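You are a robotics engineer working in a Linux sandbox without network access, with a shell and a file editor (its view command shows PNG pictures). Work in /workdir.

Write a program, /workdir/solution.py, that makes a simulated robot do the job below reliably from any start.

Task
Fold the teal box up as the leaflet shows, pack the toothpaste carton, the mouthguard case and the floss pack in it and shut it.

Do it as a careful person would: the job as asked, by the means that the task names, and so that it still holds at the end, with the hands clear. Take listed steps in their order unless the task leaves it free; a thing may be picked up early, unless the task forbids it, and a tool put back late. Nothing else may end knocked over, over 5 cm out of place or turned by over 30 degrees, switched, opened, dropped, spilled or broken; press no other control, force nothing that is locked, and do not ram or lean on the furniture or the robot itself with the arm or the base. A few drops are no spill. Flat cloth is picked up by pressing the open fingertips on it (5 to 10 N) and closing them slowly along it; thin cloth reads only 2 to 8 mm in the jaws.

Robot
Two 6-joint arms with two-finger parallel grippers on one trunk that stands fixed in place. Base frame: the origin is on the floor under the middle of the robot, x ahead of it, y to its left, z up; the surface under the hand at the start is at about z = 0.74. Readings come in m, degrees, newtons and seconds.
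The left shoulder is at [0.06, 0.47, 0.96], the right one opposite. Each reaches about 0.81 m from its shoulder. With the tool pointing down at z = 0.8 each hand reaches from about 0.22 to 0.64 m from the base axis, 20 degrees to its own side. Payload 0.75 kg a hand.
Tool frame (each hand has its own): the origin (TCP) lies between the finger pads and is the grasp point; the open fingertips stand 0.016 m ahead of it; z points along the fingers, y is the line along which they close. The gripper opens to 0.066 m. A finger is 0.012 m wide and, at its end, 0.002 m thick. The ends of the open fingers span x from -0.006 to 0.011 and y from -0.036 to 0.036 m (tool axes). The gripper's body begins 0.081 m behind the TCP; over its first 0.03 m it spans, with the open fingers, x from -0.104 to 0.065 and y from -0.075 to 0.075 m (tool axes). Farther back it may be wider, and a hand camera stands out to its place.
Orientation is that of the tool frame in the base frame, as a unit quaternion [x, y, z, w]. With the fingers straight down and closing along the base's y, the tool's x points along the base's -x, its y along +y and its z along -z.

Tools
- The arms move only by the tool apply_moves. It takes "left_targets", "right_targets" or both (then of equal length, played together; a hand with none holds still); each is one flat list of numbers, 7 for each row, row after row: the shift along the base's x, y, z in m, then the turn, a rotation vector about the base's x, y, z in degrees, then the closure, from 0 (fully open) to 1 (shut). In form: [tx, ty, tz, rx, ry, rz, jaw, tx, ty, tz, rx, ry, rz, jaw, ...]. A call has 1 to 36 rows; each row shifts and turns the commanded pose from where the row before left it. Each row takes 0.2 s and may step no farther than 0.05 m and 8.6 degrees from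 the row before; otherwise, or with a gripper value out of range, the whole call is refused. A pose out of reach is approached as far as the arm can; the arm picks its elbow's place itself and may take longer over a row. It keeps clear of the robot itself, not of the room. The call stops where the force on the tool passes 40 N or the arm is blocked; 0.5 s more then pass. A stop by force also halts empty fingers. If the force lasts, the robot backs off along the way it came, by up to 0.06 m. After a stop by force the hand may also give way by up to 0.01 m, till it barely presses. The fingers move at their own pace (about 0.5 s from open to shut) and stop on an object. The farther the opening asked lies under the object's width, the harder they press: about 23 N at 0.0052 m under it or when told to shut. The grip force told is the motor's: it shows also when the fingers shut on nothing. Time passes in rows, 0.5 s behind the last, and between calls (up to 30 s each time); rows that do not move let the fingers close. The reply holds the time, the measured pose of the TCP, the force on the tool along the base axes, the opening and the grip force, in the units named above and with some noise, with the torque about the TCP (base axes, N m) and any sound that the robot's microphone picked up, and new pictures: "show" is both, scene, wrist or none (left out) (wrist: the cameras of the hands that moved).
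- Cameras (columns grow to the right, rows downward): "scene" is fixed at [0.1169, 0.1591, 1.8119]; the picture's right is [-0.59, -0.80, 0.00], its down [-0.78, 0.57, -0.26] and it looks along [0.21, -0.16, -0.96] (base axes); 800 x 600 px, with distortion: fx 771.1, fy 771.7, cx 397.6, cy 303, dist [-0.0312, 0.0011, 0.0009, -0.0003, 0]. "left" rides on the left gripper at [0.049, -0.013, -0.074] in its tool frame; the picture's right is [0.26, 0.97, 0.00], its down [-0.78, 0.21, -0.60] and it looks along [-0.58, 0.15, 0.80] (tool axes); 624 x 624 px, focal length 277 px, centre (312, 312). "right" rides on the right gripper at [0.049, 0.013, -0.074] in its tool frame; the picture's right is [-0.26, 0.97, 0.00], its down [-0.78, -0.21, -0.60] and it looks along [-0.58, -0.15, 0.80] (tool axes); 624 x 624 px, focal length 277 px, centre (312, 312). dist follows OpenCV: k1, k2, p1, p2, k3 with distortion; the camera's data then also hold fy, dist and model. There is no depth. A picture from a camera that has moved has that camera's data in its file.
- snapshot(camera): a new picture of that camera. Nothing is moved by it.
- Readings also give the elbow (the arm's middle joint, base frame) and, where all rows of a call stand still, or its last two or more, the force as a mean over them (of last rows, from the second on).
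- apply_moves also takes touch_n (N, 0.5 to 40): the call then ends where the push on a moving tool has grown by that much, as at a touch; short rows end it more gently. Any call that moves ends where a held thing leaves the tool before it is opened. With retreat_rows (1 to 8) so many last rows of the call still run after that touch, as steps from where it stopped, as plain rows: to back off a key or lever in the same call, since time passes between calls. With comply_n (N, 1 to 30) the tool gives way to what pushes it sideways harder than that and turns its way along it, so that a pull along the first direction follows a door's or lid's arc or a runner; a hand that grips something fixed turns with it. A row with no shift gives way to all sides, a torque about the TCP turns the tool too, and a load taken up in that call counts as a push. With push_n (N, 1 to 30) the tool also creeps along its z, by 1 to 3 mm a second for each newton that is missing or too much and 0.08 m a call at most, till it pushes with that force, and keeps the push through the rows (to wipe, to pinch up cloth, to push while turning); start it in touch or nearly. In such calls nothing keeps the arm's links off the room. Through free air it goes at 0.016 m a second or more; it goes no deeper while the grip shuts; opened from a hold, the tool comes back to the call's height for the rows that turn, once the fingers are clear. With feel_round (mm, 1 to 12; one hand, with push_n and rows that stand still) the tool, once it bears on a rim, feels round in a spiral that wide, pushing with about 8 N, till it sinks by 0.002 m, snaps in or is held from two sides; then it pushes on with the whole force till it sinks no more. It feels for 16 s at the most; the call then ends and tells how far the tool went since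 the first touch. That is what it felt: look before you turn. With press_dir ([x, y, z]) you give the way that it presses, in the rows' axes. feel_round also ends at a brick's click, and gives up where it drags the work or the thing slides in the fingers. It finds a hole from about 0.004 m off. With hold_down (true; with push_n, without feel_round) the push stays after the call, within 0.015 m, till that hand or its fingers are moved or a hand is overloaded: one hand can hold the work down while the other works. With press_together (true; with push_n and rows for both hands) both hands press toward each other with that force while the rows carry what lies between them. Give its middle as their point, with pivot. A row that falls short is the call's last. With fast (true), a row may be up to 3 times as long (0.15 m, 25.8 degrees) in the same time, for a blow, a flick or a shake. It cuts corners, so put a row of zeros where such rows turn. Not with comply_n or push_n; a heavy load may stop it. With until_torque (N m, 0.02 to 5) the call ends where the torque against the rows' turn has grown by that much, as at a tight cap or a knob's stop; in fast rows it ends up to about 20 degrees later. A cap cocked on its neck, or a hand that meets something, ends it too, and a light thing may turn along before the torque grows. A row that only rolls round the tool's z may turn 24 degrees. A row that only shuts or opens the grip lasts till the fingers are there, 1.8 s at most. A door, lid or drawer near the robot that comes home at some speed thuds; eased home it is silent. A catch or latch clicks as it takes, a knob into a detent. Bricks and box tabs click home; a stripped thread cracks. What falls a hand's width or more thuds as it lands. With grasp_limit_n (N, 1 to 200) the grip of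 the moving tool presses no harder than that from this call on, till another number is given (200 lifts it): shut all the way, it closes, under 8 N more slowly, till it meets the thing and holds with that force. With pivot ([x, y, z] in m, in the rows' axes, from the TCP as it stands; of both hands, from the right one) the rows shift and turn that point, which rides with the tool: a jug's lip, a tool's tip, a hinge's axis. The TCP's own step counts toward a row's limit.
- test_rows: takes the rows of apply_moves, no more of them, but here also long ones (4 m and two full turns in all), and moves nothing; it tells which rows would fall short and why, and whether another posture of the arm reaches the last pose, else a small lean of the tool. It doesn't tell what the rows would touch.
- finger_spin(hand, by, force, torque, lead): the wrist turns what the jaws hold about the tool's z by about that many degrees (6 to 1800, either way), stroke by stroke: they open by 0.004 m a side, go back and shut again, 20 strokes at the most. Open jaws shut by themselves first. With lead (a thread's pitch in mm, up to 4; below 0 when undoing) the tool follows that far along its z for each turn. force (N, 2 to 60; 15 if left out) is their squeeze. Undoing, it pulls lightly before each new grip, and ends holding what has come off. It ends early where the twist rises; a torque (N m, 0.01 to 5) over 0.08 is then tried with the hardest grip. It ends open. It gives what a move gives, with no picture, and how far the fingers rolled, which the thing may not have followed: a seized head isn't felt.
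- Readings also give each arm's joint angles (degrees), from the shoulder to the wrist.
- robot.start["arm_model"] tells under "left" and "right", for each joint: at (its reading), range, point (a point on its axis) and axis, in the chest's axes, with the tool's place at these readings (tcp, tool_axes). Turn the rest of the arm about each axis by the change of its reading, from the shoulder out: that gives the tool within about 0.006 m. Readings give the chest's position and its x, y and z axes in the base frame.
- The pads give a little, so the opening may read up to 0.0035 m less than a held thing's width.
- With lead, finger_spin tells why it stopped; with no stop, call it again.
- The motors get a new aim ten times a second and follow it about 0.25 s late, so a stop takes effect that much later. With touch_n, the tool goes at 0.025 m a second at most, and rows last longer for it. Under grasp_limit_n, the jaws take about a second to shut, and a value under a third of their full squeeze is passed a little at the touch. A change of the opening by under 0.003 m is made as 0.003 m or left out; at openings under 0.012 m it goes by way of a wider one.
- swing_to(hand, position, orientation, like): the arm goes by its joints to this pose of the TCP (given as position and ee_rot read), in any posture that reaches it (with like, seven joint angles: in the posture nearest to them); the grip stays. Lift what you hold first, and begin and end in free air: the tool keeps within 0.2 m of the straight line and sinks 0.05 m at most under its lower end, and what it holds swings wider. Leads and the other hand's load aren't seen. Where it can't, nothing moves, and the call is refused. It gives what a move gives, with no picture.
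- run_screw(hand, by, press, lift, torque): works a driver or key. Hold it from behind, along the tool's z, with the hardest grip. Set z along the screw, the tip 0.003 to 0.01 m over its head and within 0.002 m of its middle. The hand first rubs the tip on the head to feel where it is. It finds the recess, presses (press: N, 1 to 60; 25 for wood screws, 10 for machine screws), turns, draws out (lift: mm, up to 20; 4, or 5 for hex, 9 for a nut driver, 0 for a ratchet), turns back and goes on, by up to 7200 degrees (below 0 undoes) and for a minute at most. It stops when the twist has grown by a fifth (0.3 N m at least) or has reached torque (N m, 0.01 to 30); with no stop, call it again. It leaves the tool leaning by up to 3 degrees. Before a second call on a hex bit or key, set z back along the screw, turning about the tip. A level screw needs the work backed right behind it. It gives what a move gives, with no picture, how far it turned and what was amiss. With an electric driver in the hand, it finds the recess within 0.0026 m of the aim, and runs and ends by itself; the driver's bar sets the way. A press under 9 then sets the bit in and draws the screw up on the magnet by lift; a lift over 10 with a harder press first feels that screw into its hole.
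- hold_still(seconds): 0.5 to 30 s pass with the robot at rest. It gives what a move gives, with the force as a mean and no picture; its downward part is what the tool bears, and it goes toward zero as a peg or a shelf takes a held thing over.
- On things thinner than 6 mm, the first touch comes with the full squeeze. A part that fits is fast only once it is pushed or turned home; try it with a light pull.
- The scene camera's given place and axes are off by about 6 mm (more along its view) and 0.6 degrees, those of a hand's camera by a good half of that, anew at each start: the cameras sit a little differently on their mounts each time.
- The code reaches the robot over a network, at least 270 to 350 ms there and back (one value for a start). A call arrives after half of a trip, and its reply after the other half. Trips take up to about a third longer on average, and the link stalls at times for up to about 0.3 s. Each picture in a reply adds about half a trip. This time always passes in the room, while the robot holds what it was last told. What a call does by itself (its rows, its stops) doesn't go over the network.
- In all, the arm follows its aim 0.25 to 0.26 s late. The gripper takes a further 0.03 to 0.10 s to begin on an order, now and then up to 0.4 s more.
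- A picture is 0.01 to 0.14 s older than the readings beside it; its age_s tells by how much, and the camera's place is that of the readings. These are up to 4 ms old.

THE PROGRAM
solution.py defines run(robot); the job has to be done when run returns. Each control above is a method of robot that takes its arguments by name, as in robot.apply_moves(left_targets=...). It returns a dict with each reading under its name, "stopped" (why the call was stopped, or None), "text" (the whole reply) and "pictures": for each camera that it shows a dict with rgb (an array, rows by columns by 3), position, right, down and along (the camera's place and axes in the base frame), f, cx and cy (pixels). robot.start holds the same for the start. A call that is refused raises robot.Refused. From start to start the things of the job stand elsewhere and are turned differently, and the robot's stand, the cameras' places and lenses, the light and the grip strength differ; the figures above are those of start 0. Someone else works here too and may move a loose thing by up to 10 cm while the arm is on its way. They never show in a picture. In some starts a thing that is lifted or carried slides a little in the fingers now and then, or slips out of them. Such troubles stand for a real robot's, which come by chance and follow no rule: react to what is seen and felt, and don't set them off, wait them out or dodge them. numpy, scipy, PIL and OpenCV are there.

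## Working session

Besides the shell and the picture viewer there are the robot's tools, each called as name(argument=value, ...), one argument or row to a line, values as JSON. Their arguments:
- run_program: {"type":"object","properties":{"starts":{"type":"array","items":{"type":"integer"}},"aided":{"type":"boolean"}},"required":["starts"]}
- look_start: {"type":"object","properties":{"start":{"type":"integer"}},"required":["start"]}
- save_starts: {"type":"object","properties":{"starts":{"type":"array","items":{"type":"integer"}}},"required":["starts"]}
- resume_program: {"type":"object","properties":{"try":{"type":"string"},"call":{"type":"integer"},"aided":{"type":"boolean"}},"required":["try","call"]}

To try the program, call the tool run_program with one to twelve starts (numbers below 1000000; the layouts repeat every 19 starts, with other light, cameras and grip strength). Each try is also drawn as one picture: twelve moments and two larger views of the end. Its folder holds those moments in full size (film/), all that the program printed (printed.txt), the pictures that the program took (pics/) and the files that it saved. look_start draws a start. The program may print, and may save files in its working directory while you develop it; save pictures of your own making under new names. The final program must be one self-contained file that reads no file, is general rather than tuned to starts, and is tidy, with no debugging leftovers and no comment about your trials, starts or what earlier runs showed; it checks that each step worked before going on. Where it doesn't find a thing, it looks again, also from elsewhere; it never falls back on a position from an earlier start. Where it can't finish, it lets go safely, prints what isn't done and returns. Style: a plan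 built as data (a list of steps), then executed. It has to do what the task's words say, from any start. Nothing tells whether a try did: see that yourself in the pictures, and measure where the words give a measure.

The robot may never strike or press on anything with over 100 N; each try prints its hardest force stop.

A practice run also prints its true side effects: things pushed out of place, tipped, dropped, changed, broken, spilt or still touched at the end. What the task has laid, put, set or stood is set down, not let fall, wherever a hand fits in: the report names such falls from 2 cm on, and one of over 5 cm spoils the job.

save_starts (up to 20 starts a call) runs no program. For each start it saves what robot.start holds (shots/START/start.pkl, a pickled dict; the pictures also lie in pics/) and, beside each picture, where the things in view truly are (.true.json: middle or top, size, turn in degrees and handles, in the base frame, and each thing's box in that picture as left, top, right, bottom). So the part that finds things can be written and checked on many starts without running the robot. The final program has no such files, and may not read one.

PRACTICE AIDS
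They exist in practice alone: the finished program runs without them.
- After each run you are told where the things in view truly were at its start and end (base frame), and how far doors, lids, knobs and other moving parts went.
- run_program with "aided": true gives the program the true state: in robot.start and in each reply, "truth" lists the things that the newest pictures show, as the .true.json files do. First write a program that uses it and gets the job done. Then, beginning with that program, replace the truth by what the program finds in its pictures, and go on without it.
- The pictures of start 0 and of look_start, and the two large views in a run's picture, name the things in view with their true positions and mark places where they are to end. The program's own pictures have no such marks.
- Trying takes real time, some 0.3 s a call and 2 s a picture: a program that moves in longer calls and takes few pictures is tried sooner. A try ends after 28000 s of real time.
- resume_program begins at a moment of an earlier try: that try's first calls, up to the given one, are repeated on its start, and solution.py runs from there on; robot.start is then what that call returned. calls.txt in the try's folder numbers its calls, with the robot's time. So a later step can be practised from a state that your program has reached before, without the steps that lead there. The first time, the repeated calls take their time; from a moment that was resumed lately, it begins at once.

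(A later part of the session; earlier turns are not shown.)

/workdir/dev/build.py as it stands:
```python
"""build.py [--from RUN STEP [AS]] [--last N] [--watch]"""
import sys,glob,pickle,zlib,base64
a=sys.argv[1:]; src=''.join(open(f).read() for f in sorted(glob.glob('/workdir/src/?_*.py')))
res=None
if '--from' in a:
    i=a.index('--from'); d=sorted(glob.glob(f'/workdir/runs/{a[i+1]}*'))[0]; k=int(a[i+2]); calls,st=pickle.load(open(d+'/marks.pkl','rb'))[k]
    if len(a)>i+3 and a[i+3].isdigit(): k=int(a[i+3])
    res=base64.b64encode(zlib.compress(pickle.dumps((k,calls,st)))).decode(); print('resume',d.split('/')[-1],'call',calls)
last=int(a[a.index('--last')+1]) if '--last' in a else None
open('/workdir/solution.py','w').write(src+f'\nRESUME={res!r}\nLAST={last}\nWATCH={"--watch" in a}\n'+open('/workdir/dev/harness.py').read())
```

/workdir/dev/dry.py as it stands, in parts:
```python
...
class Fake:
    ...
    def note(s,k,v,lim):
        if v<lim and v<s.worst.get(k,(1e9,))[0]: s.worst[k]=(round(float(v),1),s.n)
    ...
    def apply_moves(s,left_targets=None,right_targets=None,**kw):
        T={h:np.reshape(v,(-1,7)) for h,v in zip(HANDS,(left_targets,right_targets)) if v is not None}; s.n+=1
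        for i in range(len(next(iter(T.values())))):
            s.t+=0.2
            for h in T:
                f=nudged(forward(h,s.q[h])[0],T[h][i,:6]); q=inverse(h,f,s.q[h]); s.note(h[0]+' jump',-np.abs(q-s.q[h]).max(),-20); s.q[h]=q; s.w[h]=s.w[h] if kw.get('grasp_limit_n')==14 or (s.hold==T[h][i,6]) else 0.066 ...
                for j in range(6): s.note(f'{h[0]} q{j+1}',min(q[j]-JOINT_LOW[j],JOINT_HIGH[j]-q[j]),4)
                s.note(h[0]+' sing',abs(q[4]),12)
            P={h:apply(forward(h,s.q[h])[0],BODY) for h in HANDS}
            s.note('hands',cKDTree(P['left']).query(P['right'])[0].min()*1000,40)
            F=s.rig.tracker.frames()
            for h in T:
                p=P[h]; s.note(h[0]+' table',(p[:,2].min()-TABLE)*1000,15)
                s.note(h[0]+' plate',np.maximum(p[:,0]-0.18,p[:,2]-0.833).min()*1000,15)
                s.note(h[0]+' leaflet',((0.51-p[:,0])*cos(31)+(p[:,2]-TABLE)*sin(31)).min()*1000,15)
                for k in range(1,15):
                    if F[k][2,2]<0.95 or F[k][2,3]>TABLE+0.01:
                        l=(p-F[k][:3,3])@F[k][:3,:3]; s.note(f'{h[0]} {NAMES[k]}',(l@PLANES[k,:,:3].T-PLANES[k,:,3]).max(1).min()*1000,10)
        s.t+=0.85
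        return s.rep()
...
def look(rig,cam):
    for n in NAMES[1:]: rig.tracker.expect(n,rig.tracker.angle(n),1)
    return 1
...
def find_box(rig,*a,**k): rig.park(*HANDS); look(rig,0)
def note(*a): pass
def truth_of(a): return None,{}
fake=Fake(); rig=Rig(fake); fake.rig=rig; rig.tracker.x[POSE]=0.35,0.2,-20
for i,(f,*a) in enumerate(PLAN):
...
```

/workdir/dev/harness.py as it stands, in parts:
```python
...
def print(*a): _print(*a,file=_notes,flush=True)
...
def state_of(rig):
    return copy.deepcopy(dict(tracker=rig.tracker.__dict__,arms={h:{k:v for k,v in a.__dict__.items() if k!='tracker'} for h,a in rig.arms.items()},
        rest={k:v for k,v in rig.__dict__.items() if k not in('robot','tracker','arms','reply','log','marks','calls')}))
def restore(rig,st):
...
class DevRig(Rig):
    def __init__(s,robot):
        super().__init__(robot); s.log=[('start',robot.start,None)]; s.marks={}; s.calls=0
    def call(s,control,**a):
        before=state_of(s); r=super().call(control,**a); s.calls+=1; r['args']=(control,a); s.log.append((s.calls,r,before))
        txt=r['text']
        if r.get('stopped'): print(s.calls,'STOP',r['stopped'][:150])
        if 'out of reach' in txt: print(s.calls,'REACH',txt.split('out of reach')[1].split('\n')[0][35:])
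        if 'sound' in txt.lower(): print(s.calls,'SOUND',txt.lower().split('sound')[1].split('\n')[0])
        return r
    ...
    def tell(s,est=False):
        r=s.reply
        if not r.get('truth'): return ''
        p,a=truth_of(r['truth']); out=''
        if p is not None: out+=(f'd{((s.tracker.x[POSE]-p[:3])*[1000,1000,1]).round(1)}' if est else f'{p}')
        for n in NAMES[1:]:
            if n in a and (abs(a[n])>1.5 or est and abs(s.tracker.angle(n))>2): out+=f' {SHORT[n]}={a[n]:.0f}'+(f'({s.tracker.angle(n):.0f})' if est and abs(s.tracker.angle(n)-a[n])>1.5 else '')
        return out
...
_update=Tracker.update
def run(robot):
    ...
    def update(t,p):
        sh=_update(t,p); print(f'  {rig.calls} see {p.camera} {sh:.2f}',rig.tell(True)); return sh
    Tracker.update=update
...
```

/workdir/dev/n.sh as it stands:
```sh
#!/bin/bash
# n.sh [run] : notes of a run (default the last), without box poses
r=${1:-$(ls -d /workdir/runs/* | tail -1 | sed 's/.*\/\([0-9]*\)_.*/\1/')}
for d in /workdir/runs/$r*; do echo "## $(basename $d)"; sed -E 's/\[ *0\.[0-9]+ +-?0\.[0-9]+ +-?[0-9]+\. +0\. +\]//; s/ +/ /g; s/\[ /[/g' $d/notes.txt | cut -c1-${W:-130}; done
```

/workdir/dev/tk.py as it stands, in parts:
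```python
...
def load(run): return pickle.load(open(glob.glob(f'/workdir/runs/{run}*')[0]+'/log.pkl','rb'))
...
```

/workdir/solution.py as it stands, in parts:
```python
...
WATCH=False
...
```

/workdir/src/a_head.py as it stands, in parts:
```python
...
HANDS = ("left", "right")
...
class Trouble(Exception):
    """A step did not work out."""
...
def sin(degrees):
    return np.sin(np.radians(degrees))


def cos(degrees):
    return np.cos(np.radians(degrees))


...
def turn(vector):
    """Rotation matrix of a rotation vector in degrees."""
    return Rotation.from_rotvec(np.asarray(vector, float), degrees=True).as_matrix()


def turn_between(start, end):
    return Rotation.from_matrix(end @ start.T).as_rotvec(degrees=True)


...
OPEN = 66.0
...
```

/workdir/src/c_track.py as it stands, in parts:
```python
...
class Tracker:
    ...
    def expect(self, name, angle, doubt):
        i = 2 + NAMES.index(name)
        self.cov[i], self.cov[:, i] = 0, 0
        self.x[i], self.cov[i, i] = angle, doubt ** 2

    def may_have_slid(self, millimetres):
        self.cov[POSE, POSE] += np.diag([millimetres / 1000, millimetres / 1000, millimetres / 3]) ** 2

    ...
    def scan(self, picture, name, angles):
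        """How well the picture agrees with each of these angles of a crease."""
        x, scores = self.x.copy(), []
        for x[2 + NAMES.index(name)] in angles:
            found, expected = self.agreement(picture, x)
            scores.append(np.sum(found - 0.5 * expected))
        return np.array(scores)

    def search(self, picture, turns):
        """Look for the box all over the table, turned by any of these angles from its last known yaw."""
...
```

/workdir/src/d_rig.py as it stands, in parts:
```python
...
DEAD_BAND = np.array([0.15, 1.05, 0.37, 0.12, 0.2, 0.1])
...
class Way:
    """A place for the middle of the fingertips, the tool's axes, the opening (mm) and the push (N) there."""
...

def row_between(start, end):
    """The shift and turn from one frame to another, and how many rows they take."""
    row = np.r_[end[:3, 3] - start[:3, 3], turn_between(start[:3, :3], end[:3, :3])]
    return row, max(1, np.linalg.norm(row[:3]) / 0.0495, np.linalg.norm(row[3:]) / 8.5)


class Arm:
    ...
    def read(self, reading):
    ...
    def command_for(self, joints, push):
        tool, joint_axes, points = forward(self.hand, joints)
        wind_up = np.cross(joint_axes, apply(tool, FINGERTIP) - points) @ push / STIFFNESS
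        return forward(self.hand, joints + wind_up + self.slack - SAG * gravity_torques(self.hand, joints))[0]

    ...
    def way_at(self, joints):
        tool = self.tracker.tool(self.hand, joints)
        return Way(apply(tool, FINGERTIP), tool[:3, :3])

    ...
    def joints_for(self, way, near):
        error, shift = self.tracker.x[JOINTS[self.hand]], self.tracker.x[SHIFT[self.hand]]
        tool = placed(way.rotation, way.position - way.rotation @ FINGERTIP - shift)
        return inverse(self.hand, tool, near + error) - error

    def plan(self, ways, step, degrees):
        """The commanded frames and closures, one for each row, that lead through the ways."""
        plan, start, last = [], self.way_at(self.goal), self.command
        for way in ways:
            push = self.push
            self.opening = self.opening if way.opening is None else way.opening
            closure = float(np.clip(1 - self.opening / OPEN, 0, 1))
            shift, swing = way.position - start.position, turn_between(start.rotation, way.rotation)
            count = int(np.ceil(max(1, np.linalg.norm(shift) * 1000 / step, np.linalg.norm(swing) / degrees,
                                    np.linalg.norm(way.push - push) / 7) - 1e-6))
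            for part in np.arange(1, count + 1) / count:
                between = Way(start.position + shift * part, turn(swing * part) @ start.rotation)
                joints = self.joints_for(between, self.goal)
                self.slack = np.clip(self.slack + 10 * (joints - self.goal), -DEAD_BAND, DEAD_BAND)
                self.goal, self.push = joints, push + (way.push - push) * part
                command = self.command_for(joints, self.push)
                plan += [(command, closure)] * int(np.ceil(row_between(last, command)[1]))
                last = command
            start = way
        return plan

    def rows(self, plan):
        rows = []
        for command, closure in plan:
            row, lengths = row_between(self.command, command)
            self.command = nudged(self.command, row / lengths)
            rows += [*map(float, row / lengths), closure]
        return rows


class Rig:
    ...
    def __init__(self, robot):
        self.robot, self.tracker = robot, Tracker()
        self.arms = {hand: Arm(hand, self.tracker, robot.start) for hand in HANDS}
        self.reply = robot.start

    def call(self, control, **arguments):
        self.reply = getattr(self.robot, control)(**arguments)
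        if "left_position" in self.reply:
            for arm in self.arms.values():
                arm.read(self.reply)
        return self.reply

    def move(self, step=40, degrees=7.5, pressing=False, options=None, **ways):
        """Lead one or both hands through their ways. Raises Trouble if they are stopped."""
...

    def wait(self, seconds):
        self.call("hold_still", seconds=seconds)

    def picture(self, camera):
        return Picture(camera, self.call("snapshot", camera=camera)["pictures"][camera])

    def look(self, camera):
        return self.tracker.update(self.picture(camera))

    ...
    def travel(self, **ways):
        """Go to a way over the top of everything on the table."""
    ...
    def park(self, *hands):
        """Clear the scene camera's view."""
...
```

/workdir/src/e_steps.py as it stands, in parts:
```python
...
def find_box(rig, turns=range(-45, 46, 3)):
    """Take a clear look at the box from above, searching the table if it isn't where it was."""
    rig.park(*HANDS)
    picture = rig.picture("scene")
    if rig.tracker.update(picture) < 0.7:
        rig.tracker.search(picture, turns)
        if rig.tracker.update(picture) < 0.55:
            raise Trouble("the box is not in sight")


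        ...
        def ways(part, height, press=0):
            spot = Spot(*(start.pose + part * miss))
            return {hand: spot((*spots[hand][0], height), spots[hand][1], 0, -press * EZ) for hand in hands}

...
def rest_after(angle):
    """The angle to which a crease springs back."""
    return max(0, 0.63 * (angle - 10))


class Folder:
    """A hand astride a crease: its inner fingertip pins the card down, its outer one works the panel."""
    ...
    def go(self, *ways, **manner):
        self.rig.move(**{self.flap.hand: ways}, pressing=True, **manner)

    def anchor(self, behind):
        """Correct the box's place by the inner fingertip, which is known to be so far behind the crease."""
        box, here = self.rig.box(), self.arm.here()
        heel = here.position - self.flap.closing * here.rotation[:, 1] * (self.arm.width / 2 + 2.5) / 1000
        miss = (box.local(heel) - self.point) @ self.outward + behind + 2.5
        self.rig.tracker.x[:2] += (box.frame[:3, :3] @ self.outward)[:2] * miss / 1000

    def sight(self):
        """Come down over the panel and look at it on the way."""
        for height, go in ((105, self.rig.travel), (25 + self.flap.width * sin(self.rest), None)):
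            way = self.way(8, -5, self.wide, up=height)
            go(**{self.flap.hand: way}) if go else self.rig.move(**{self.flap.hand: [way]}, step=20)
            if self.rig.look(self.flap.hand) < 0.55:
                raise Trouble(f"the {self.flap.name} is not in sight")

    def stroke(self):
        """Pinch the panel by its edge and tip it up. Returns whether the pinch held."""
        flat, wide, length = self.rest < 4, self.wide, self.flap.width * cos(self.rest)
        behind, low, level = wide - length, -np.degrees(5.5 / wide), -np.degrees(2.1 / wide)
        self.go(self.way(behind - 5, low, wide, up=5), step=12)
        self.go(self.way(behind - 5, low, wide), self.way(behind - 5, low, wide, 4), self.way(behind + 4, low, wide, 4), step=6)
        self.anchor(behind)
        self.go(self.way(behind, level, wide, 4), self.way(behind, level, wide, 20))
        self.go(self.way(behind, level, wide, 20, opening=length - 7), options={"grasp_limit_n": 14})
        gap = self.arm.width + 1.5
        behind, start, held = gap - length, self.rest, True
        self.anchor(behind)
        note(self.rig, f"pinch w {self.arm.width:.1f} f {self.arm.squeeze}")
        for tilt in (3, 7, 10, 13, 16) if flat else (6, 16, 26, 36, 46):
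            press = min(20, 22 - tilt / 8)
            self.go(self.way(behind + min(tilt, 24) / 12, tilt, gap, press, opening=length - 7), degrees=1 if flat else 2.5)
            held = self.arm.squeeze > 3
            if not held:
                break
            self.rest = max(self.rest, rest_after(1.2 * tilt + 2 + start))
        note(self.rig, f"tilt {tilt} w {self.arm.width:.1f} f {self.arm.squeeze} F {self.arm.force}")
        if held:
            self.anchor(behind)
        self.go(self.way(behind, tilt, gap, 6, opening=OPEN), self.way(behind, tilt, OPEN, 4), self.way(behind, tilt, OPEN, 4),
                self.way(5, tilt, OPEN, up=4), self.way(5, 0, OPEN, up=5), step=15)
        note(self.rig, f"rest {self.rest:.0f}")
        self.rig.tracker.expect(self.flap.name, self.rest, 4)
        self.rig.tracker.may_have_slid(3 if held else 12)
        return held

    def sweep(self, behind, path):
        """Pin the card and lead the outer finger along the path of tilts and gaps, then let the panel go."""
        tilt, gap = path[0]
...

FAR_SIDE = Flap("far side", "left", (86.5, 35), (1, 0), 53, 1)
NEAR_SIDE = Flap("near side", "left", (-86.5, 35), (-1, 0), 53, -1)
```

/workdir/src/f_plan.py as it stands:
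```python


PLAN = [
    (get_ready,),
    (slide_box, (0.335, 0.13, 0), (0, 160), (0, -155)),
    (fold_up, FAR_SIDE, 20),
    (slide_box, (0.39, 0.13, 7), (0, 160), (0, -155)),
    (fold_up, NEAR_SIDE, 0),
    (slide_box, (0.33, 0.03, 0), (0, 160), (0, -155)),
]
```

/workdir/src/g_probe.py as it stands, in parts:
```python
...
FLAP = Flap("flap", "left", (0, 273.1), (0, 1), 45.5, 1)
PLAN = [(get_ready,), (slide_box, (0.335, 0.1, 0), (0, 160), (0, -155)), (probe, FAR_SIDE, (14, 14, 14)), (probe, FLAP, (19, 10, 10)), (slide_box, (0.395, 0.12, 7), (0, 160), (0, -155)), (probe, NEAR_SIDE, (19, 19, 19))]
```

```bash
cd /workdir && rm src/g_probe.py && python3 - <<'E'
s=open('src/d_rig.py').read()
a=s.index('    def plan(self'); b=s.index('    def rows(self')
s=s[:a]+'''    def plan(self, ways, step, degrees):
        """The commanded frames and openings, one for each row, that lead through the ways."""
        frames, openings, start = [self.command], [self.opening], self.way_at(self.goal)
        for way in ways:
            push, opening = self.push, self.opening
            widening = 0 if way.opening is None else way.opening - opening
            shift, swing = way.position - start.position, turn_between(start.rotation, way.rotation)
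            count = int(np.ceil(max(1, np.linalg.norm(shift) * 1000 / step, np.linalg.norm(swing) / degrees,
                                    abs(widening) / step, np.linalg.norm(way.push - push) / 7) - 1e-6))
            for part in np.arange(1, count + 1) / count:
                between = Way(start.position + shift * part, turn(swing * part) @ start.rotation)
                joints = self.joints_for(between, self.goal)
                self.slack = np.clip(self.slack + 10 * (joints - self.goal), -DEAD_BAND, DEAD_BAND)
                self.goal, self.push, self.opening = joints, push + (way.push - push) * part, opening + widening * part
                command = self.command_for(joints, self.push)
                repeats = int(np.ceil(row_between(frames[-1], command)[1]))
                frames += [command] * repeats
                openings += [self.opening] * repeats
            start = way
        # The fingers follow their orders a row sooner than the arm does.
        return list(zip(frames[1:] + frames[-1:] * (openings[-1] != openings[-2]), openings))

'''+s[b:]
s=s.replace('''        for command, closure in plan:''','''        for command, opening in plan:''').replace("rows += [*map(float, row / lengths), closure]","rows += [*map(float, row / lengths), closure(opening)]")
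s=s.replace('''def row_between''','''def closure(opening):
    return float(np.clip(1 - opening / OPEN, 0, 1))


def row_between''',1)
s=s.replace('''    def wait(self''','''    def grip(self, hand, opening, limit=200):
        """Move the fingers alone."""
        self.arms[hand].opening = opening
        self.call("apply_moves", **{hand + "_targets": [0] * 6 + [closure(opening)]}, grasp_limit_n=limit)

    def wait(self''')
open('src/d_rig.py','w').write(s)
s=open('src/e_steps.py').read()
a=s.index('    def sight(self'); b=s.index('FAR_SIDE =')
s=s[:a]+'''    def sight(self):
        """Come down over the panel and look at it on the way."""
        hand = self.flap.hand
        self.rig.travel(**{hand: self.way(8, -5, self.wide, up=105)})
        self.rig.look(hand)
        self.rig.move(**{hand: [self.way(8, -5, self.wide, up=25 + self.flap.width * sin(self.rest))]}, step=20)
        if self.rig.look(hand) < 0.6:
            raise Trouble(f"the {self.flap.name} is not in sight")

    def let_go(self, behind, tilt):
        """Open up, see where the card has slid to, and stand astride the panel again."""
        gap = min(OPEN, self.arm.width + 3)
        self.rig.grip(self.flap.hand, gap)
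        self.go(self.way(behind, tilt, gap, up=6), self.way(behind, tilt, max(gap, 45), up=6), step=12)
        self.rig.tracker.expect(self.flap.name, self.rest, 12)
        self.rig.tracker.may_have_slid(12)
        self.rig.look("scene")
        self.go(self.way(4, tilt, OPEN, up=6), self.way(4, 0, OPEN, up=6), step=12)
        note(self.rig, f"rest {self.rest:.0f}")

    def stroke(self, top):
        """Pinch the panel by its edge and tip it up for as long as the pinch holds."""
        start, wide, length = self.rest, self.wide, self.flap.width * cos(self.rest)
        behind, low, level = wide - length, -np.degrees(5.5 / wide), -np.degrees(2.1 / wide)
        self.go(self.way(behind - 5, low, OPEN, up=5), self.way(behind - 5, low, wide, up=3), self.way(behind - 5, low, wide),
                self.way(behind - 5, low, wide, 4), self.way(behind + 4, low, wide, 4), step=6)
        self.anchor(behind)
        self.go(self.way(behind + 2, level, wide, 4), self.way(behind + 2, level, wide, 20))
        self.rig.grip(self.flap.hand, length - 10, 12 if start < 2 else 8)
        gap = self.arm.width + 1.5
        behind = gap - length
        self.anchor(behind)
        line = f"w {self.arm.width:.1f}"
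        for tilt in (t for t in (2, 8, 11, 14, 17, 24, 33, 42) if t <= top):
            self.go(self.way(behind + 5 + tilt / 8, tilt, gap, 20 - tilt / 12, opening=length - 10), degrees=1.5 if tilt < 20 else 3)
            line += f" {tilt}:{self.arm.width:.0f}/{self.arm.squeeze:.0f}"
            if self.arm.squeeze < 2.5:
                break
            self.rest = max(self.rest, rest_after(start + 1.2 * tilt + 2 - 0.7 * (gap - self.arm.width - 3)))
        note(self.rig, line)
        self.let_go(behind + 5 + tilt / 8 + (self.arm.width - gap) / 2, tilt)

    def sweep(self, behind, path):
        """Pin the card and lead the outer finger along a path of tilts and gaps."""
        self.go(self.way(behind, 0, OPEN, up=4), self.way(behind, 0, OPEN), self.way(behind, 0, OPEN, 17), step=12)
        line = ""
        for tilt, gap in path:
            self.go(self.way(behind, tilt, gap, 17, opening=self.arm.opening), degrees=5)
            if gap != self.arm.opening:
                self.rig.grip(self.flap.hand, gap, 14)
            line += f" {tilt},{gap}:{self.arm.width:.0f}/{self.arm.squeeze:.0f}/{truth_of(self.rig.reply['truth'] or [])[1].get(self.flap.name, -1):.0f}"
        self.rig.wait(1)
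        note(self.rig, line)
        gap = self.arm.width + 3
        self.rig.grip(self.flap.hand, gap)
        self.go(self.way(behind, tilt, gap, 10), self.way(behind, tilt / 2, 40, 10), self.way(behind, 0, OPEN, 6),
                self.way(behind, 0, OPEN, up=5), step=8)
        self.rig.tracker.expect(self.flap.name, 75, 15)
        self.rig.tracker.may_have_slid(15)


def measure(rig, name, low=0, high=120):
    """The angle of a crease as the scene camera sees it."""
    find_box(rig)
    angles = np.arange(low, high + 1, 2.0)
    scores = rig.tracker.scan(rig.seen, name, angles)
    angle = np.median(angles[scores > scores.max() - 3])
    rig.tracker.expect(name, angle, 3)
    note(rig, f"measured {name} {angle}")
    return angle


def fold_up(rig, flap, goal, behind):
    """Raise a flat panel and bend it so far over that it rests at the goal."""
    folder = Folder(rig, flap)
    for _ in range(4):
        folder.sight()
        if folder.rest < 55:
            for _ in range(8):
                if folder.rest < 29:
                    folder.stroke(42)
            folder.sweep(8, [(0, 44), (0, 26), (0, 7), (46, 7)])
            rig.look("scene")
        folder.sweep(behind, [(38, OPEN), (40, 50), (40, 35), (40, 20), (40, 5)])
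        folder.rest = measure(rig, flap.name)
        if folder.rest >= goal:
            return
        if folder.rest < 55:
            folder.rest = 10
            rig.tracker.expect(flap.name, 15, 12)
    raise Trouble(f"the {flap.name} does not stand up")


'''+s[b:]
s=s.replace('''    picture = rig.picture("scene")
    if rig.tracker.update(picture) < 0.7:
        rig.tracker.search(picture, turns)
        if rig.tracker.update(picture) < 0.55:''','''    if rig.look("scene") < 0.7:
        rig.tracker.search(rig.seen, turns)
        if rig.tracker.update(rig.seen) < 0.6:''')
open('src/e_steps.py','w').write(s)
s=open('src/d_rig.py').read()
s=s.replace('''        return self.tracker.update(self.picture(camera))''','''        self.seen = self.picture(camera)
        return self.tracker.update(self.seen)''').replace("        self.reply = robot.start\n","        self.reply, self.seen = robot.start, None\n")
open('src/d_rig.py','w').write(s)
s=open('dev/harness.py').read()
s=s.replace("'marks','calls')","'marks','calls','seen','known')").replace("        if not r.get('truth'): return ''\n        p,a=truth_of(r['truth']); out=''","        p,a=truth_of(r.get('truth') or []); out=''; a=s.known")
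s=s.replace("s.marks={}; s.calls=0","s.marks={}; s.calls=0; s.known={}").replace("        txt=r['text']\n","        txt=r['text']; s.known.update(truth_of(r.get('truth') or [])[1])\n")
s=s.replace("sh=_update(t,p); print(f'  {rig.calls} see {p.camera} {sh:.2f}',rig.tell(True)); return sh","sh=_update(t,p); e=rig.tell(True)\n        if WATCH or sh<0.85 or '(' in e: print(f'  {rig.calls} see {p.camera} {sh:.2f}',e)\n        return sh")
open('dev/harness.py','w').write(s)
s=open('dev/dry.py').read()
s=s.replace("kw.get('grasp_limit_n')==14","kw.get('grasp_limit_n') in (8,12)").replace("fake=Fake();","def measure(rig,name,*a):\n    rig.park(*HANDS); rig.tracker.expect(name,90,1); return 120\nfake=Fake();")
open('dev/dry.py','w').write(s)
open('src/f_plan.py','w').write('''

PLAN = [
    (get_ready,),
    (slide_box, (0.345, 0.13, 0), (0, 160), (0, -155)),
    (fold_up, FAR_SIDE, 80, 28),
    (slide_box, (0.395, 0.13, 7), (0, 160), (0, -155)),
    (fold_up, NEAR_SIDE, 80, 28),
    (slide_box, (0.33, 0.05, 0), (0, 160), (0, -155)),
]
''')
E
python3 dev/dry.py; python3 dev/build.py
```

```text
Traceback (most recent call last):
  File "/workdir/dev/dry.py", line 60, in <module>
    if i==0: rig.park(*HANDS)
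             ~~~~~~~~^^^^^^^^
  File "<string>", line 201, in park
  File "<string>", line 193, in travel
  File "<string>", line 137, in move
  File "<string>", line 106, in plan
TypeError: can't multiply sequence by non-int of type 'numpy.bool'
```

```bash
cd /workdir && sed -i 's/frames\[-1:\] \* (openings\[-1\] != openings\[-2\])/frames[-1:] * int(openings[-1] != openings[-2])/' src/d_rig.py && python3 dev/dry.py; python3 dev/build.py
```

```text
0 get_ready t=4 {}
1 slide_box t=20 {}
2 fold_up t=106 {}
3 slide_box t=121 {}
4 fold_up t=206 {'l plate': (13.4, 3), 'l far side': (5.7, 49), 'l far back ear': (7.2, 52)}
5 slide_box t=221 {}
```

run_program(
  starts=[0,1,17],
  aided=true,
)

```text
start 0: the program ran to its end; ended at 202 s after 97 calls; force stops 0; side effects: none; picture: runs/031_start0/film.png
truly, at the start (base frame, m): teal box middle [0.332, 0.114, 0.741], turned -10.0 degrees; toothpaste carton middle [0.253, -0.136, 0.753], turned -16.0 degrees; teal box inside top [0.332, 0.116, 0.743], turned -10.0 degrees; mouthguard case middle [0.487, -0.256, 0.752], turned 124.0 degrees; floss pack middle [0.434, -0.159, 0.75], turned -126.0 degrees; teal box back wall middle [0.35, 0.216, 0.741], turned to -0.0 degrees (shut 90.0, open 0.0); teal box front wall middle [0.313, 0.013, 0.741], turned to -0.0 degrees (shut 90.0, open 0.0); teal box left side middle [0.22, 0.134, 0.741], turned to -0.0 degrees (shut 90.0, open 0.0); teal box right side middle [0.443, 0.094, 0.741], turned to -0.0 degrees (shut 90.0, open 0.0); teal box wall top middle [0.308, -0.017, 0.741], turned to -0.0 degrees (shut 90.0, open 0.0); teal box left back ear middle [0.239, 0.235, 0.741], turned to 0.0 degrees (shut 90.0, open 0.0); teal box right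 back ear middle [0.461, 0.195, 0.741], turned to 0.0 degrees (shut 90.0, open 0.0); teal box left front ear middle [0.202, 0.034, 0.741], turned to -0.0 degrees (shut 90.0, open 0.0); teal box right front ear middle [0.425, -0.007, 0.741], turned to -0.0 degrees (shut 90.0, open 0.0); teal box inner wall middle [0.303, -0.046, 0.741], turned to -0.0 degrees (shut 90.0, open 0.0); teal box lid middle [0.367, 0.313, 0.741], turned to 0.0 degrees (shut 90.0, open 0.0)
truly, at the end (base frame, m): teal box middle [0.263, 0.132, 0.742], turned -4.0 degrees; toothpaste carton middle [0.253, -0.136, 0.753], turned -16.0 degrees; teal box inside top [0.263, 0.133, 0.743], turned -4.0 degrees; mouthguard case middle [0.487, -0.256, 0.752], turned 124.0 degrees; floss pack middle [0.434, -0.159, 0.75], turned -126.0 degrees; teal box inner wall middle [0.251, -0.031, 0.742], turned to 0.0 degrees (shut 90.0, open 0.0); teal box wall top middle [0.253, -0.001, 0.742], turned to -0.0 degrees (shut 90.0, open 0.0); teal box lid middle [0.279, 0.332, 0.742], turned to -0.0 degrees (shut 90.0, open 0.0); teal box front wall middle [0.255, 0.029, 0.742], turned to 0.0 degrees (shut 90.0, open 0.0); teal box back wall middle [0.271, 0.234, 0.742], turned to 0.0 degrees (shut 90.0, open 0.0); teal box right front ear middle [0.347, 0.022, 0.767], turned to -1.3 degrees (shut 90.0, open 0.0); teal box right back ear middle [0.363, 0.227, 0.767], turned to -1.3 degrees (shut 90.0, open 0.0); teal box right lid wing middle [0.381, 0.327, 0.742], turned to 0.0 degrees (shut 90.0, open 0.0); teal box left lid wing middle [0.177, 0.343, 0.742], turned to 0.1 degrees (shut 90.0, open 0.0); teal box left front ear middle [0.143, 0.038, 0.742], turned to 0.0 degrees (shut 90.0, open 0.0); teal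 box lid flap middle [0.286, 0.425, 0.742], turned to 0.0 degrees (shut 90.0, open 0.0)
truly, parts that move: teal box back wall turns from 90 (shut) to 0 (open) degrees: -0 at the start, -0 to 0.1 on the way, 0 at the end; teal box front wall turns from 90 (shut) to 0 (open) degrees: -0 at the start, -0.1 to 0.7 on the way, 0 at the end; teal box left side turns from 90 (shut) to 0 (open) degrees: -0 at the start, -0 to 0.3 on the way, 0.3 at the end; teal box right side turns from 90 (shut) to 0 (open) degrees: -0 at the start, -0 to 138 on the way, 79.5 at the end; teal box wall top turns from 90 (shut) to 0 (open) degrees: -0 at the start, -0 to -0 on the way, -0 at the end; teal box left back ear turns from 90 (shut) to 0 (open) degrees: 0 at the start, 0 to 0.3 on the way, 0.3 at the end; teal box right back ear turns from 90 (shut) to 0 (open) degrees: 0 at the start, -4.7 to 0 on the way, -1.3 at the end; teal box left front ear turns from 90 (shut) to 0 (open) degrees: -0 at the start, -0 to -0 on the way, 0 at the end

start 1: the program ran to its end; ended at 161 s after 79 calls; force stops 1, the hardest at 53 N; side effects: wj kit inner is still touched; wj kit lid is still touched; picture: runs/031_start1/film.png
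truly, at the start (base frame, m): teal box middle [0.346, 0.132, 0.741], turned -2.0 degrees; toothpaste carton middle [0.464, -0.172, 0.753], turned -1.0 degrees; teal box inside top [0.346, 0.134, 0.743], turned -2.0 degrees; mouthguard case middle [0.338, -0.139, 0.752], turned -31.0 degrees; floss pack middle [0.526, -0.018, 0.75], turned 177.0 degrees; teal box back wall middle [0.35, 0.235, 0.741], turned to -0.0 degrees (shut 90.0, open 0.0); teal box inner wall middle [0.341, -0.031, 0.741], turned to -0.0 degrees (shut 90.0, open 0.0); teal box wall top middle [0.342, -0.001, 0.741], turned to -0.0 degrees (shut 90.0, open 0.0); teal box right back ear middle [0.463, 0.23, 0.741], turned to 0.0 degrees (shut 90.0, open 0.0); teal box right side middle [0.459, 0.128, 0.741], turned to -0.0 degrees (shut 90.0, open 0.0); teal box front wall middle [0.343, 0.029, 0.741], turned to -0.0 degrees (shut 90.0, open 0.0); teal box lid middle [0.353, 0.333, 0.741], turned to 0.0 degrees (shut 90.0, open 0.0); teal box left back ear middle [0.237, 0.238, 0.741], turned to 0.0 degrees (shut 90.0, open 0.0); teal box left side middle [0.233, 0.136, 0.741], turned to -0.0 degrees (shut 90.0, open 0.0); teal box right lid wing middle [0.456, 0.333, 0.741], turned to 0.0 degrees (shut 90.0, open 0.0); teal box left front ear middle [0.23, 0.033, 0.741], turned to -0.0 degrees (shut 90.0, open 0.0)
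truly, at the end (base frame, m): teal box middle [0.314, 0.137, 0.742], turned 0.0 degrees; toothpaste carton middle [0.464, -0.172, 0.753], turned -1.0 degrees; teal box inside top [0.314, 0.139, 0.743], turned 0.0 degrees; mouthguard case middle [0.338, -0.139, 0.752], turned -31.0 degrees; floss pack middle [0.526, -0.018, 0.75], turned 177.0 degrees; teal box inner wall middle [0.315, -0.026, 0.741], turned to 0.1 degrees (shut 90.0, open 0.0); teal box wall top middle [0.315, 0.004, 0.741], turned to -0.1 degrees (shut 90.0, open 0.0); teal box lid middle [0.312, 0.338, 0.741], turned to 0.0 degrees (shut 90.0, open 0.0); teal box front wall middle [0.314, 0.034, 0.742], turned to 0.0 degrees (shut 90.0, open 0.0); teal box back wall middle [0.313, 0.24, 0.742], turned to -0.0 degrees (shut 90.0, open 0.0); teal box right back ear middle [0.404, 0.24, 0.768], turned to -0.1 degrees (shut 90.0, open 0.0); teal box right front ear middle [0.405, 0.035, 0.768], turned to -0.1 degrees (shut 90.0, open 0.0); teal box right lid wing middle [0.415, 0.342, 0.742], turned to 0.1 degrees (shut 90.0, open 0.0); teal box left lid wing middle [0.21, 0.341, 0.742], turned to 0.1 degrees (shut 90.0, open 0.0); teal box left front ear middle [0.201, 0.034, 0.742], turned to 0.0 degrees (shut 90.0, open 0.0); teal box left back ear middle [0.2, 0.239, 0.742], turned to 0.1 degrees (shut 90.0, open 0.0)
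truly, parts that move: teal box back wall turns from 90 (shut) to 0 (open) degrees: -0 at the start, -0 to 0.1 on the way, -0 at the end; teal box inner wall turns from 90 (shut) to 0 (open) degrees: -0 at the start, -0 to 0.1 on the way, 0.1 at the end; teal box wall top turns from 90 (shut) to 0 (open) degrees: -0 at the start, -0.1 to -0 on the way, -0.1 at the end; teal box right back ear turns from 90 (shut) to 0 (open) degrees: 0 at the start, -10 to 0 on the way, -0.1 at the end; teal box right side turns from 90 (shut) to 0 (open) degrees: -0 at the start, -0 to 141.2 on the way, 81.3 at the end; teal box front wall turns from 90 (shut) to 0 (open) degrees: -0 at the start, -0 to 0.1 on the way, 0 at the end; teal box lid turns from 90 (shut) to 0 (open) degrees: 0 at the start, -0.1 to 0 on the way, 0 at the end; teal box left back ear turns from 90 (shut) to 0 (open) degrees: 0 at the start, 0 to 0.1 on the way, 0.1 at the end

start 17: the program ran to its end; ended at 138 s after 70 calls; force stops 1, the hardest at 45 N; side effects: none; picture: runs/031_start17/film.png
truly, at the start (base frame, m): teal box middle [0.3, 0.05, 0.741], turned 7.0 degrees; toothpaste carton middle [0.227, -0.228, 0.753], turned 95.0 degrees; teal box inside top [0.3, 0.051, 0.743], turned 7.0 degrees; mouthguard case middle [0.385, -0.273, 0.752], turned -102.0 degrees; floss pack middle [0.417, -0.183, 0.75], turned -33.0 degrees; teal box right side middle [0.412, 0.064, 0.741], turned to -0.0 degrees (shut 90.0, open 0.0); teal box front wall middle [0.313, -0.053, 0.741], turned to -0.0 degrees (shut 90.0, open 0.0); teal box right front ear middle [0.425, -0.038, 0.741], turned to -0.0 degrees (shut 90.0, open 0.0); teal box back wall middle [0.287, 0.152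, 0.741], turned to -0.0 degrees (shut 90.0, open 0.0); teal box right back ear middle [0.399, 0.166, 0.741], turned to 0.0 degrees (shut 90.0, open 0.0); teal box wall top middle [0.317, -0.082, 0.741], turned to -0.0 degrees (shut 90.0, open 0.0); teal box left side middle [0.188, 0.035, 0.741], turned to -0.0 degrees (shut 90.0, open 0.0); teal box inner wall middle [0.321, -0.112, 0.741], turned to -0.0 degrees (shut 90.0, open 0.0); teal box left front ear middle [0.201, -0.066, 0.741], turned to -0.0 degrees (shut 90.0, open 0.0); teal box left back ear middle [0.175, 0.137, 0.741], turned to 0.0 degrees (shut 90.0, open 0.0); teal box lid middle [0.275, 0.249, 0.741], turned to 0.0 degrees (shut 90.0, open 0.0)
truly, at the end (base frame, m): teal box middle [0.289, 0.126, 0.742], turned 7.0 degrees; toothpaste carton middle [0.227, -0.228, 0.753], turned 95.0 degrees; teal box inside top [0.288, 0.128, 0.743], turned 7.0 degrees; mouthguard case middle [0.385, -0.273, 0.752], turned -102.0 degrees; floss pack middle [0.417, -0.183, 0.75], turned -33.0 degrees; teal box right side middle [0.382, 0.137, 0.767], turned to 72.8 degrees (shut 90.0, open 0.0); teal box right back ear middle [0.37, 0.239, 0.767], turned to 0.0 degrees (shut 90.0, open 0.0); teal box back wall middle [0.277, 0.228, 0.742], turned to -0.0 degrees (shut 90.0, open 0.0); teal box right front ear middle [0.394, 0.035, 0.767], turned to 0.0 degrees (shut 90.0, open 0.0); teal box right lid wing middle [0.366, 0.341, 0.742], turned to 0.0 degrees (shut 90.0, open 0.0); teal box front wall middle [0.3, 0.023, 0.742], turned to 0.0 degrees (shut 90.0, open 0.0); teal box lid middle [0.265, 0.326, 0.741], turned to 0.0 degrees (shut 90.0, open 0.0); teal box wall top middle [0.304, -0.006, 0.742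], turned to -0.0 degrees (shut 90.0, open 0.0); teal box left side middle [0.176, 0.113, 0.742], turned to 0.1 degrees (shut 90.0, open 0.0); teal box inner wall middle [0.307, -0.036, 0.742], turned to 0.0 degrees (shut 90.0, open 0.0); teal box left back ear middle [0.164, 0.215, 0.742], turned to 0.1 degrees (shut 90.0, open 0.0)
truly, parts that move: teal box right side turns from 90 (shut) to 0 (open) degrees: -0 at the start, -0 to 129.2 on the way, 72.8 at the end; teal box front wall turns from 90 (shut) to 0 (open) degrees: -0 at the start, -0 to 0.2 on the way, 0 at the end; teal box right front ear turns from 90 (shut) to 0 (open) degrees: -0 at the start, -0 to -0 on the way, 0 at the end; teal box back wall turns from 90 (shut) to 0 (open) degrees: -0 at the start, -0 to 0.1 on the way, -0 at the end; teal box right back ear turns from 90 (shut) to 0 (open) degrees: 0 at the start, 0 to 0 on the way, 0 at the end; teal box wall top turns from 90 (shut) to 0 (open) degrees: -0 at the start, -0 to -0 on the way, -0 at the end; teal box left side turns from 90 (shut) to 0 (open) degrees: -0 at the start, -0 to 0.1 on the way, 0.1 at the end; teal box inner wall turns from 90 (shut) to 0 (open) degrees: -0 at the start, -0 to -0 on the way, 0 at the end
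```

```bash
cd /workdir && dev/n.sh | grep -v '^$'
```

```text
## 031_start0
== 0 get_ready call 0 t=0.0
== 1 slide_box call 3 t=None
== 2 fold_up call 9 t=None
 20 w 64.0 2:64/11 8:64/10 11:63/11 14:43/0 fs=2
 24 rest 4 fs=2
 34 w 63.5 2:63/7 8:63/6 11:63/7 14:62/7 17:62/6 24:60/7 33:45/0 fs=15
 38 rest 14 fs=15
 48 w 65.0 2:64/7 8:64/6 11:63/7 14:62/7 17:62/6 24:59/5 33:48/2 fs=47
 51 see scene 1.00 d[8.1 11. -0.9] fs=23(20)
 52 rest 20 fs=23
 63 w 62.7 2:62/7 8:61/6 11:60/6 14:59/7 17:58/7 24:55/6 33:44/6 42:44/7 fs=67
65 STOP stopped in row 4 (left hand): the held thing left the tool; the commanded pose is now the measured one
 67 see scene 1.00 d[8.2 10.7 -0.5] fs=57(32)
 68 rest 32 fs=32
75 STOP stopped in row 1 (left hand): the held thing left the tool; the commanded pose is now the measured one
 77 0,44:46/4/40 0,26:28/3/56 0,7:7/2/79 46,7:7/3/124 fs=125
 80 see scene 0.99 d[8.3 10.8 -0.4] fs=69(75)
 91 38,66.0:65/0/75 40,50:49/0/95 40,35:34/0/111 40,20:20/0/123 40,5:8/7/137 fs=138 ffe=-4 fbe=-5
 95 see scene 0.99 d[8.1 10.5 -0.9] fs=80(75)
 95 measured far side 80.0 fs=80
== 3 slide_box call 95 t=None
97 REACH row 3 (row 3: the arm would meet the robot's body; short by 0.004 m and 0.0 degrees)
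Traceback (most recent call last):
 File "solution.py", line 953, in move
 ok=super().move(*a,**k)
 File "solution.py", line 667, in move
 raise Trouble("a place is out of reach")
<run_path>.Trouble: a place is out of reach
## 031_start1
== 0 get_ready call 0 t=0.0
== 1 slide_box call 3 t=None
== 2 fold_up call 3 t=None
 14 w 64.9 2:65/10 8:64/9 11:64/10 14:47/0 fs=2
 17 see scene 0.99 d[-3.1 0.7 0.1] fs=2(3)
 18 rest 3 fs=2
 29 w 65.1 2:65/8 8:64/6 11:64/6 14:64/5 17:64/9 24:61/6 33:59/5 42:54/5 fs=49
 32 see scene 0.99 d[-2.5 1.7 0.2] fs=22(25)
 33 rest 25 fs=22
 44 w 63.8 2:63/7 8:62/7 11:61/5 14:60/8 17:59/4 24:51/5 33:44/6 42:44/9 fs=68
 47 see scene 0.98 d[-2.7 2.2 -0.3] fs=61(34)
 48 rest 34 fs=35
 57 0,44:45/4/40 0,26:28/4/61 0,7:10/4/81 46,7:7/0/128 fs=128
 60 see scene 0.98 d[-1.4 2.1 -0.7] fs=73(75)
 71 38,66.0:64/0/73 40,50:58/12/75 40,35:56/14/76 40,20:46/0/94 40,5:10/11/139 fs=141 ffe=-10 fbe=-10
 75 see scene 0.99 d[-2.7 1.1 0.1] fs=81(75)
 75 measured far side 80.0 fs=81
== 3 slide_box call 75 t=None
79 STOP stopped in row 4 (left hand): the force on the tool passed its limit at 53 N (the readings are from after the stop); the c
Traceback (most recent call last):
 File "solution.py", line 953, in move
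 ok=super().move(*a,**k)
 File "solution.py", line 661, in move
 raise Trouble(stopped)
<run_path>.Trouble: stopped in row 4 (left hand): the force on the tool passed its limit at 53 N (the readings are from after the 
## 031_start17
== 0 get_ready call 0 t=0.0
== 1 slide_box call 3 t=None
== 2 fold_up call 9 t=None
 22 w 63.2 2:63/10 8:63/10 11:63/10 14:62/10 17:62/11 24:42/0 fs=6
 25 see scene 1.00 d[6.2 -0.8 -0.4] fs=6(8)
 26 rest 8 fs=6
 37 w 65.3 2:65/7 8:64/7 11:64/7 14:64/6 17:63/7 24:62/7 33:59/6 42:54/6 fs=54
 41 rest 28 fs=27
 52 w 63.6 2:63/7 8:61/6 11:60/6 14:59/7 17:58/7 24:55/6 33:47/5 42:42/7 fs=73
53 REACH row 1 (row 1: the arm can't take that pose from this posture; short by 0.0 m and 4.0 degrees)
 55 see scene 1.00 d[7.4 -1.2 -0.2] fs=66(35)
 56 rest 35 fs=38
 65 0,44:46/5/38 0,26:27/4/62 0,7:10/4/82 46,7:6/0/129 fs=129
66 REACH row 1 (row 1: the arm can't take that pose from this posture; short by 0.0 m and 4.0 degrees)
 68 see scene 1.00 d[7. -1.7 -0.5] fs=73(75)
70 STOP stopped in row 2 (left hand): the force on the tool passed its limit at 45 N (the readings are from after the stop); the c
Traceback (most recent call last):
 File "solution.py", line 953, in move
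 ok=super().move(*a,**k)
 File "solution.py", line 661, in move
 raise Trouble(stopped)
<run_path>.Trouble: stopped in row 2 (left hand): the force on the tool passed its limit at 45 N (the readings are from after the 
```

```bash
cd /workdir && cat > dev/c.py <<'E'
"""c.py run first last [hand]: calls in brief"""
import sys,glob,pickle,numpy as np
np.set_printoptions(precision=3,suppress=True,linewidth=200)
L=pickle.load(open(sorted(glob.glob(f'/workdir/runs/{sys.argv[1]}*'))[0]+'/log.pkl','rb'))
for n,r,st in L[1:]:
    if int(sys.argv[2])<=n<=int(sys.argv[3]):
        c,a=r['args']
        for h in ('left','right'):
            if h+'_targets' in a:
                T=np.reshape(a[h+'_targets'],(-1,7))
                print(n,h[0],len(T),'rows p',np.array(r[h+'_position']),'q',np.round(np.delete(r[h+'_joint angles'],2)).astype(int),'F',np.round(r[h+'_contact_force']).astype(int),'w',round(r[h+'_grip_width']*1000,1),(r['stopped'] or '')[:45])
                if len(sys.argv)>4: print((T*[1000,1000,1000,1,1,1,1]).round(1)[:int(sys.argv[4])])
E
python3 dev/c.py 031_start1/ 76 79 4 2>/dev/null || python3 dev/c.py 031_start1 76 78; python3 dev/c.py 031_start1 79 79 5; python3 dev/c.py 031_start17 51 54;  python3 dev/c.py 031_start17 64 70; python3 - <<'E'
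import pickle
s=pickle.load(open('/workdir/shots/0/start.pkl','rb'))
print([j['range'] for j in s['arm_model']['left']['joints']] if 'joints' in s['arm_model']['left'] else s['arm_model']['left'].keys())
E
```

```text
76 l 16 rows p [0.3   0.298 0.807] q [ 30   8 136  17  31 -70] F [ 2 -2  6] w 0.0 
76 r 16 rows p [ 0.299 -0.022  0.808] q [ 55  31 102  39  27 -67] F [3 3 5] w 0.0 
77 l 3 rows p [0.304 0.295 0.767] q [ 30  16 136  22  23 -76] F [-6  4  6] w 0.0 
77 r 3 rows p [ 0.304 -0.024  0.767] q [ 55  36 102  48  23 -77] F [-5 -6  6] w 0.0 
78 l 5 rows p [0.304 0.296 0.76 ] q [ 30  18 136  24  22 -78] F [-1  1 19] w 0.0 
78 r 5 rows p [ 0.305 -0.021  0.765] q [ 55  37 102  51  22 -79] F [-1 -8 22] w 0.0 
79 l 15 rows p [0.314 0.295 0.761] q [ 29  19 134  22  23 -75] F [14 -3 -1] w 0.4 stopped in row 4 (left hand): the force on th
[[-0.  -0.  -0.   0.   0.   0.   1. ]
 [12.2 -1.9  1.6 -0.2 -0.3  0.9  1. ]
 [ 7.4 -0.7 -0.1 -0.   0.   0.7  1. ]
 [ 7.4 -0.7 -0.1 -0.   0.   0.7  1. ]
 [ 7.4 -0.7 -0.1 -0.   0.   0.7  1. ]]
79 r 15 rows p [ 0.317 -0.02   0.766] q [ 53  38  99  48  26 -78] F [10  7  0] w 0.0 stopped in row 4 (left hand): the force on th
[[-0.  -0.  -0.   0.   0.  -0.   1. ]
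 [12.3 -2.5 -0.3 -0.1  0.2  0.8  1. ]
 [11.2 -0.7 -0.1  0.   0.   0.7  1. ]
 [11.2 -0.6 -0.1  0.   0.   0.7  1. ]
 [11.2 -0.6 -0.1  0.   0.   0.7  1. ]]
51 l 3 rows p [0.391 0.174 0.772] q [ 54  32 114 -62  33  22] F [ 6 -5 10] w 46.7 
52 l 3 rows p [0.386 0.173 0.772] q [ 58  33 116 -79  39  41] F [ 5 -3 19] w 41.7 
53 l 1 rows p [0.386 0.173 0.774] q [ 59  33 116 -79  39  41] F [1 3 0] w 44.5 
54 l 5 rows p [0.389 0.169 0.775] q [ 59  33 118 -86  38  49] F [-6  6  3] w 45.2 
64 l 10 rows p [0.364 0.164 0.76 ] q [ 64  37 120 -92  44  61] F [-1 -6 27] w 5.8 
66 l 1 rows p [0.364 0.164 0.761] q [ 64  37 120 -92  44  62] F [-1  0  1] w 7.5 
67 l 10 rows p [0.407 0.174 0.764] q [ 41  35 100  -2  39 -38] F [-4  3 -6] w 65.6 
69 l 6 rows p [0.388 0.173 0.761] q [ 43  33 104  -3  37 -35] F [ 4  1 37] w 64.4 
70 l 8 rows p [0.388 0.173 0.766] q [ 43  32 104  -4  36 -34] F [-9  8  3] w 65.6 stopped in row 2 (left hand): the force on th
dict_keys(['at', 'range', 'point', 'axis', 'slides', 'tcp', 'tool_axes'])
```

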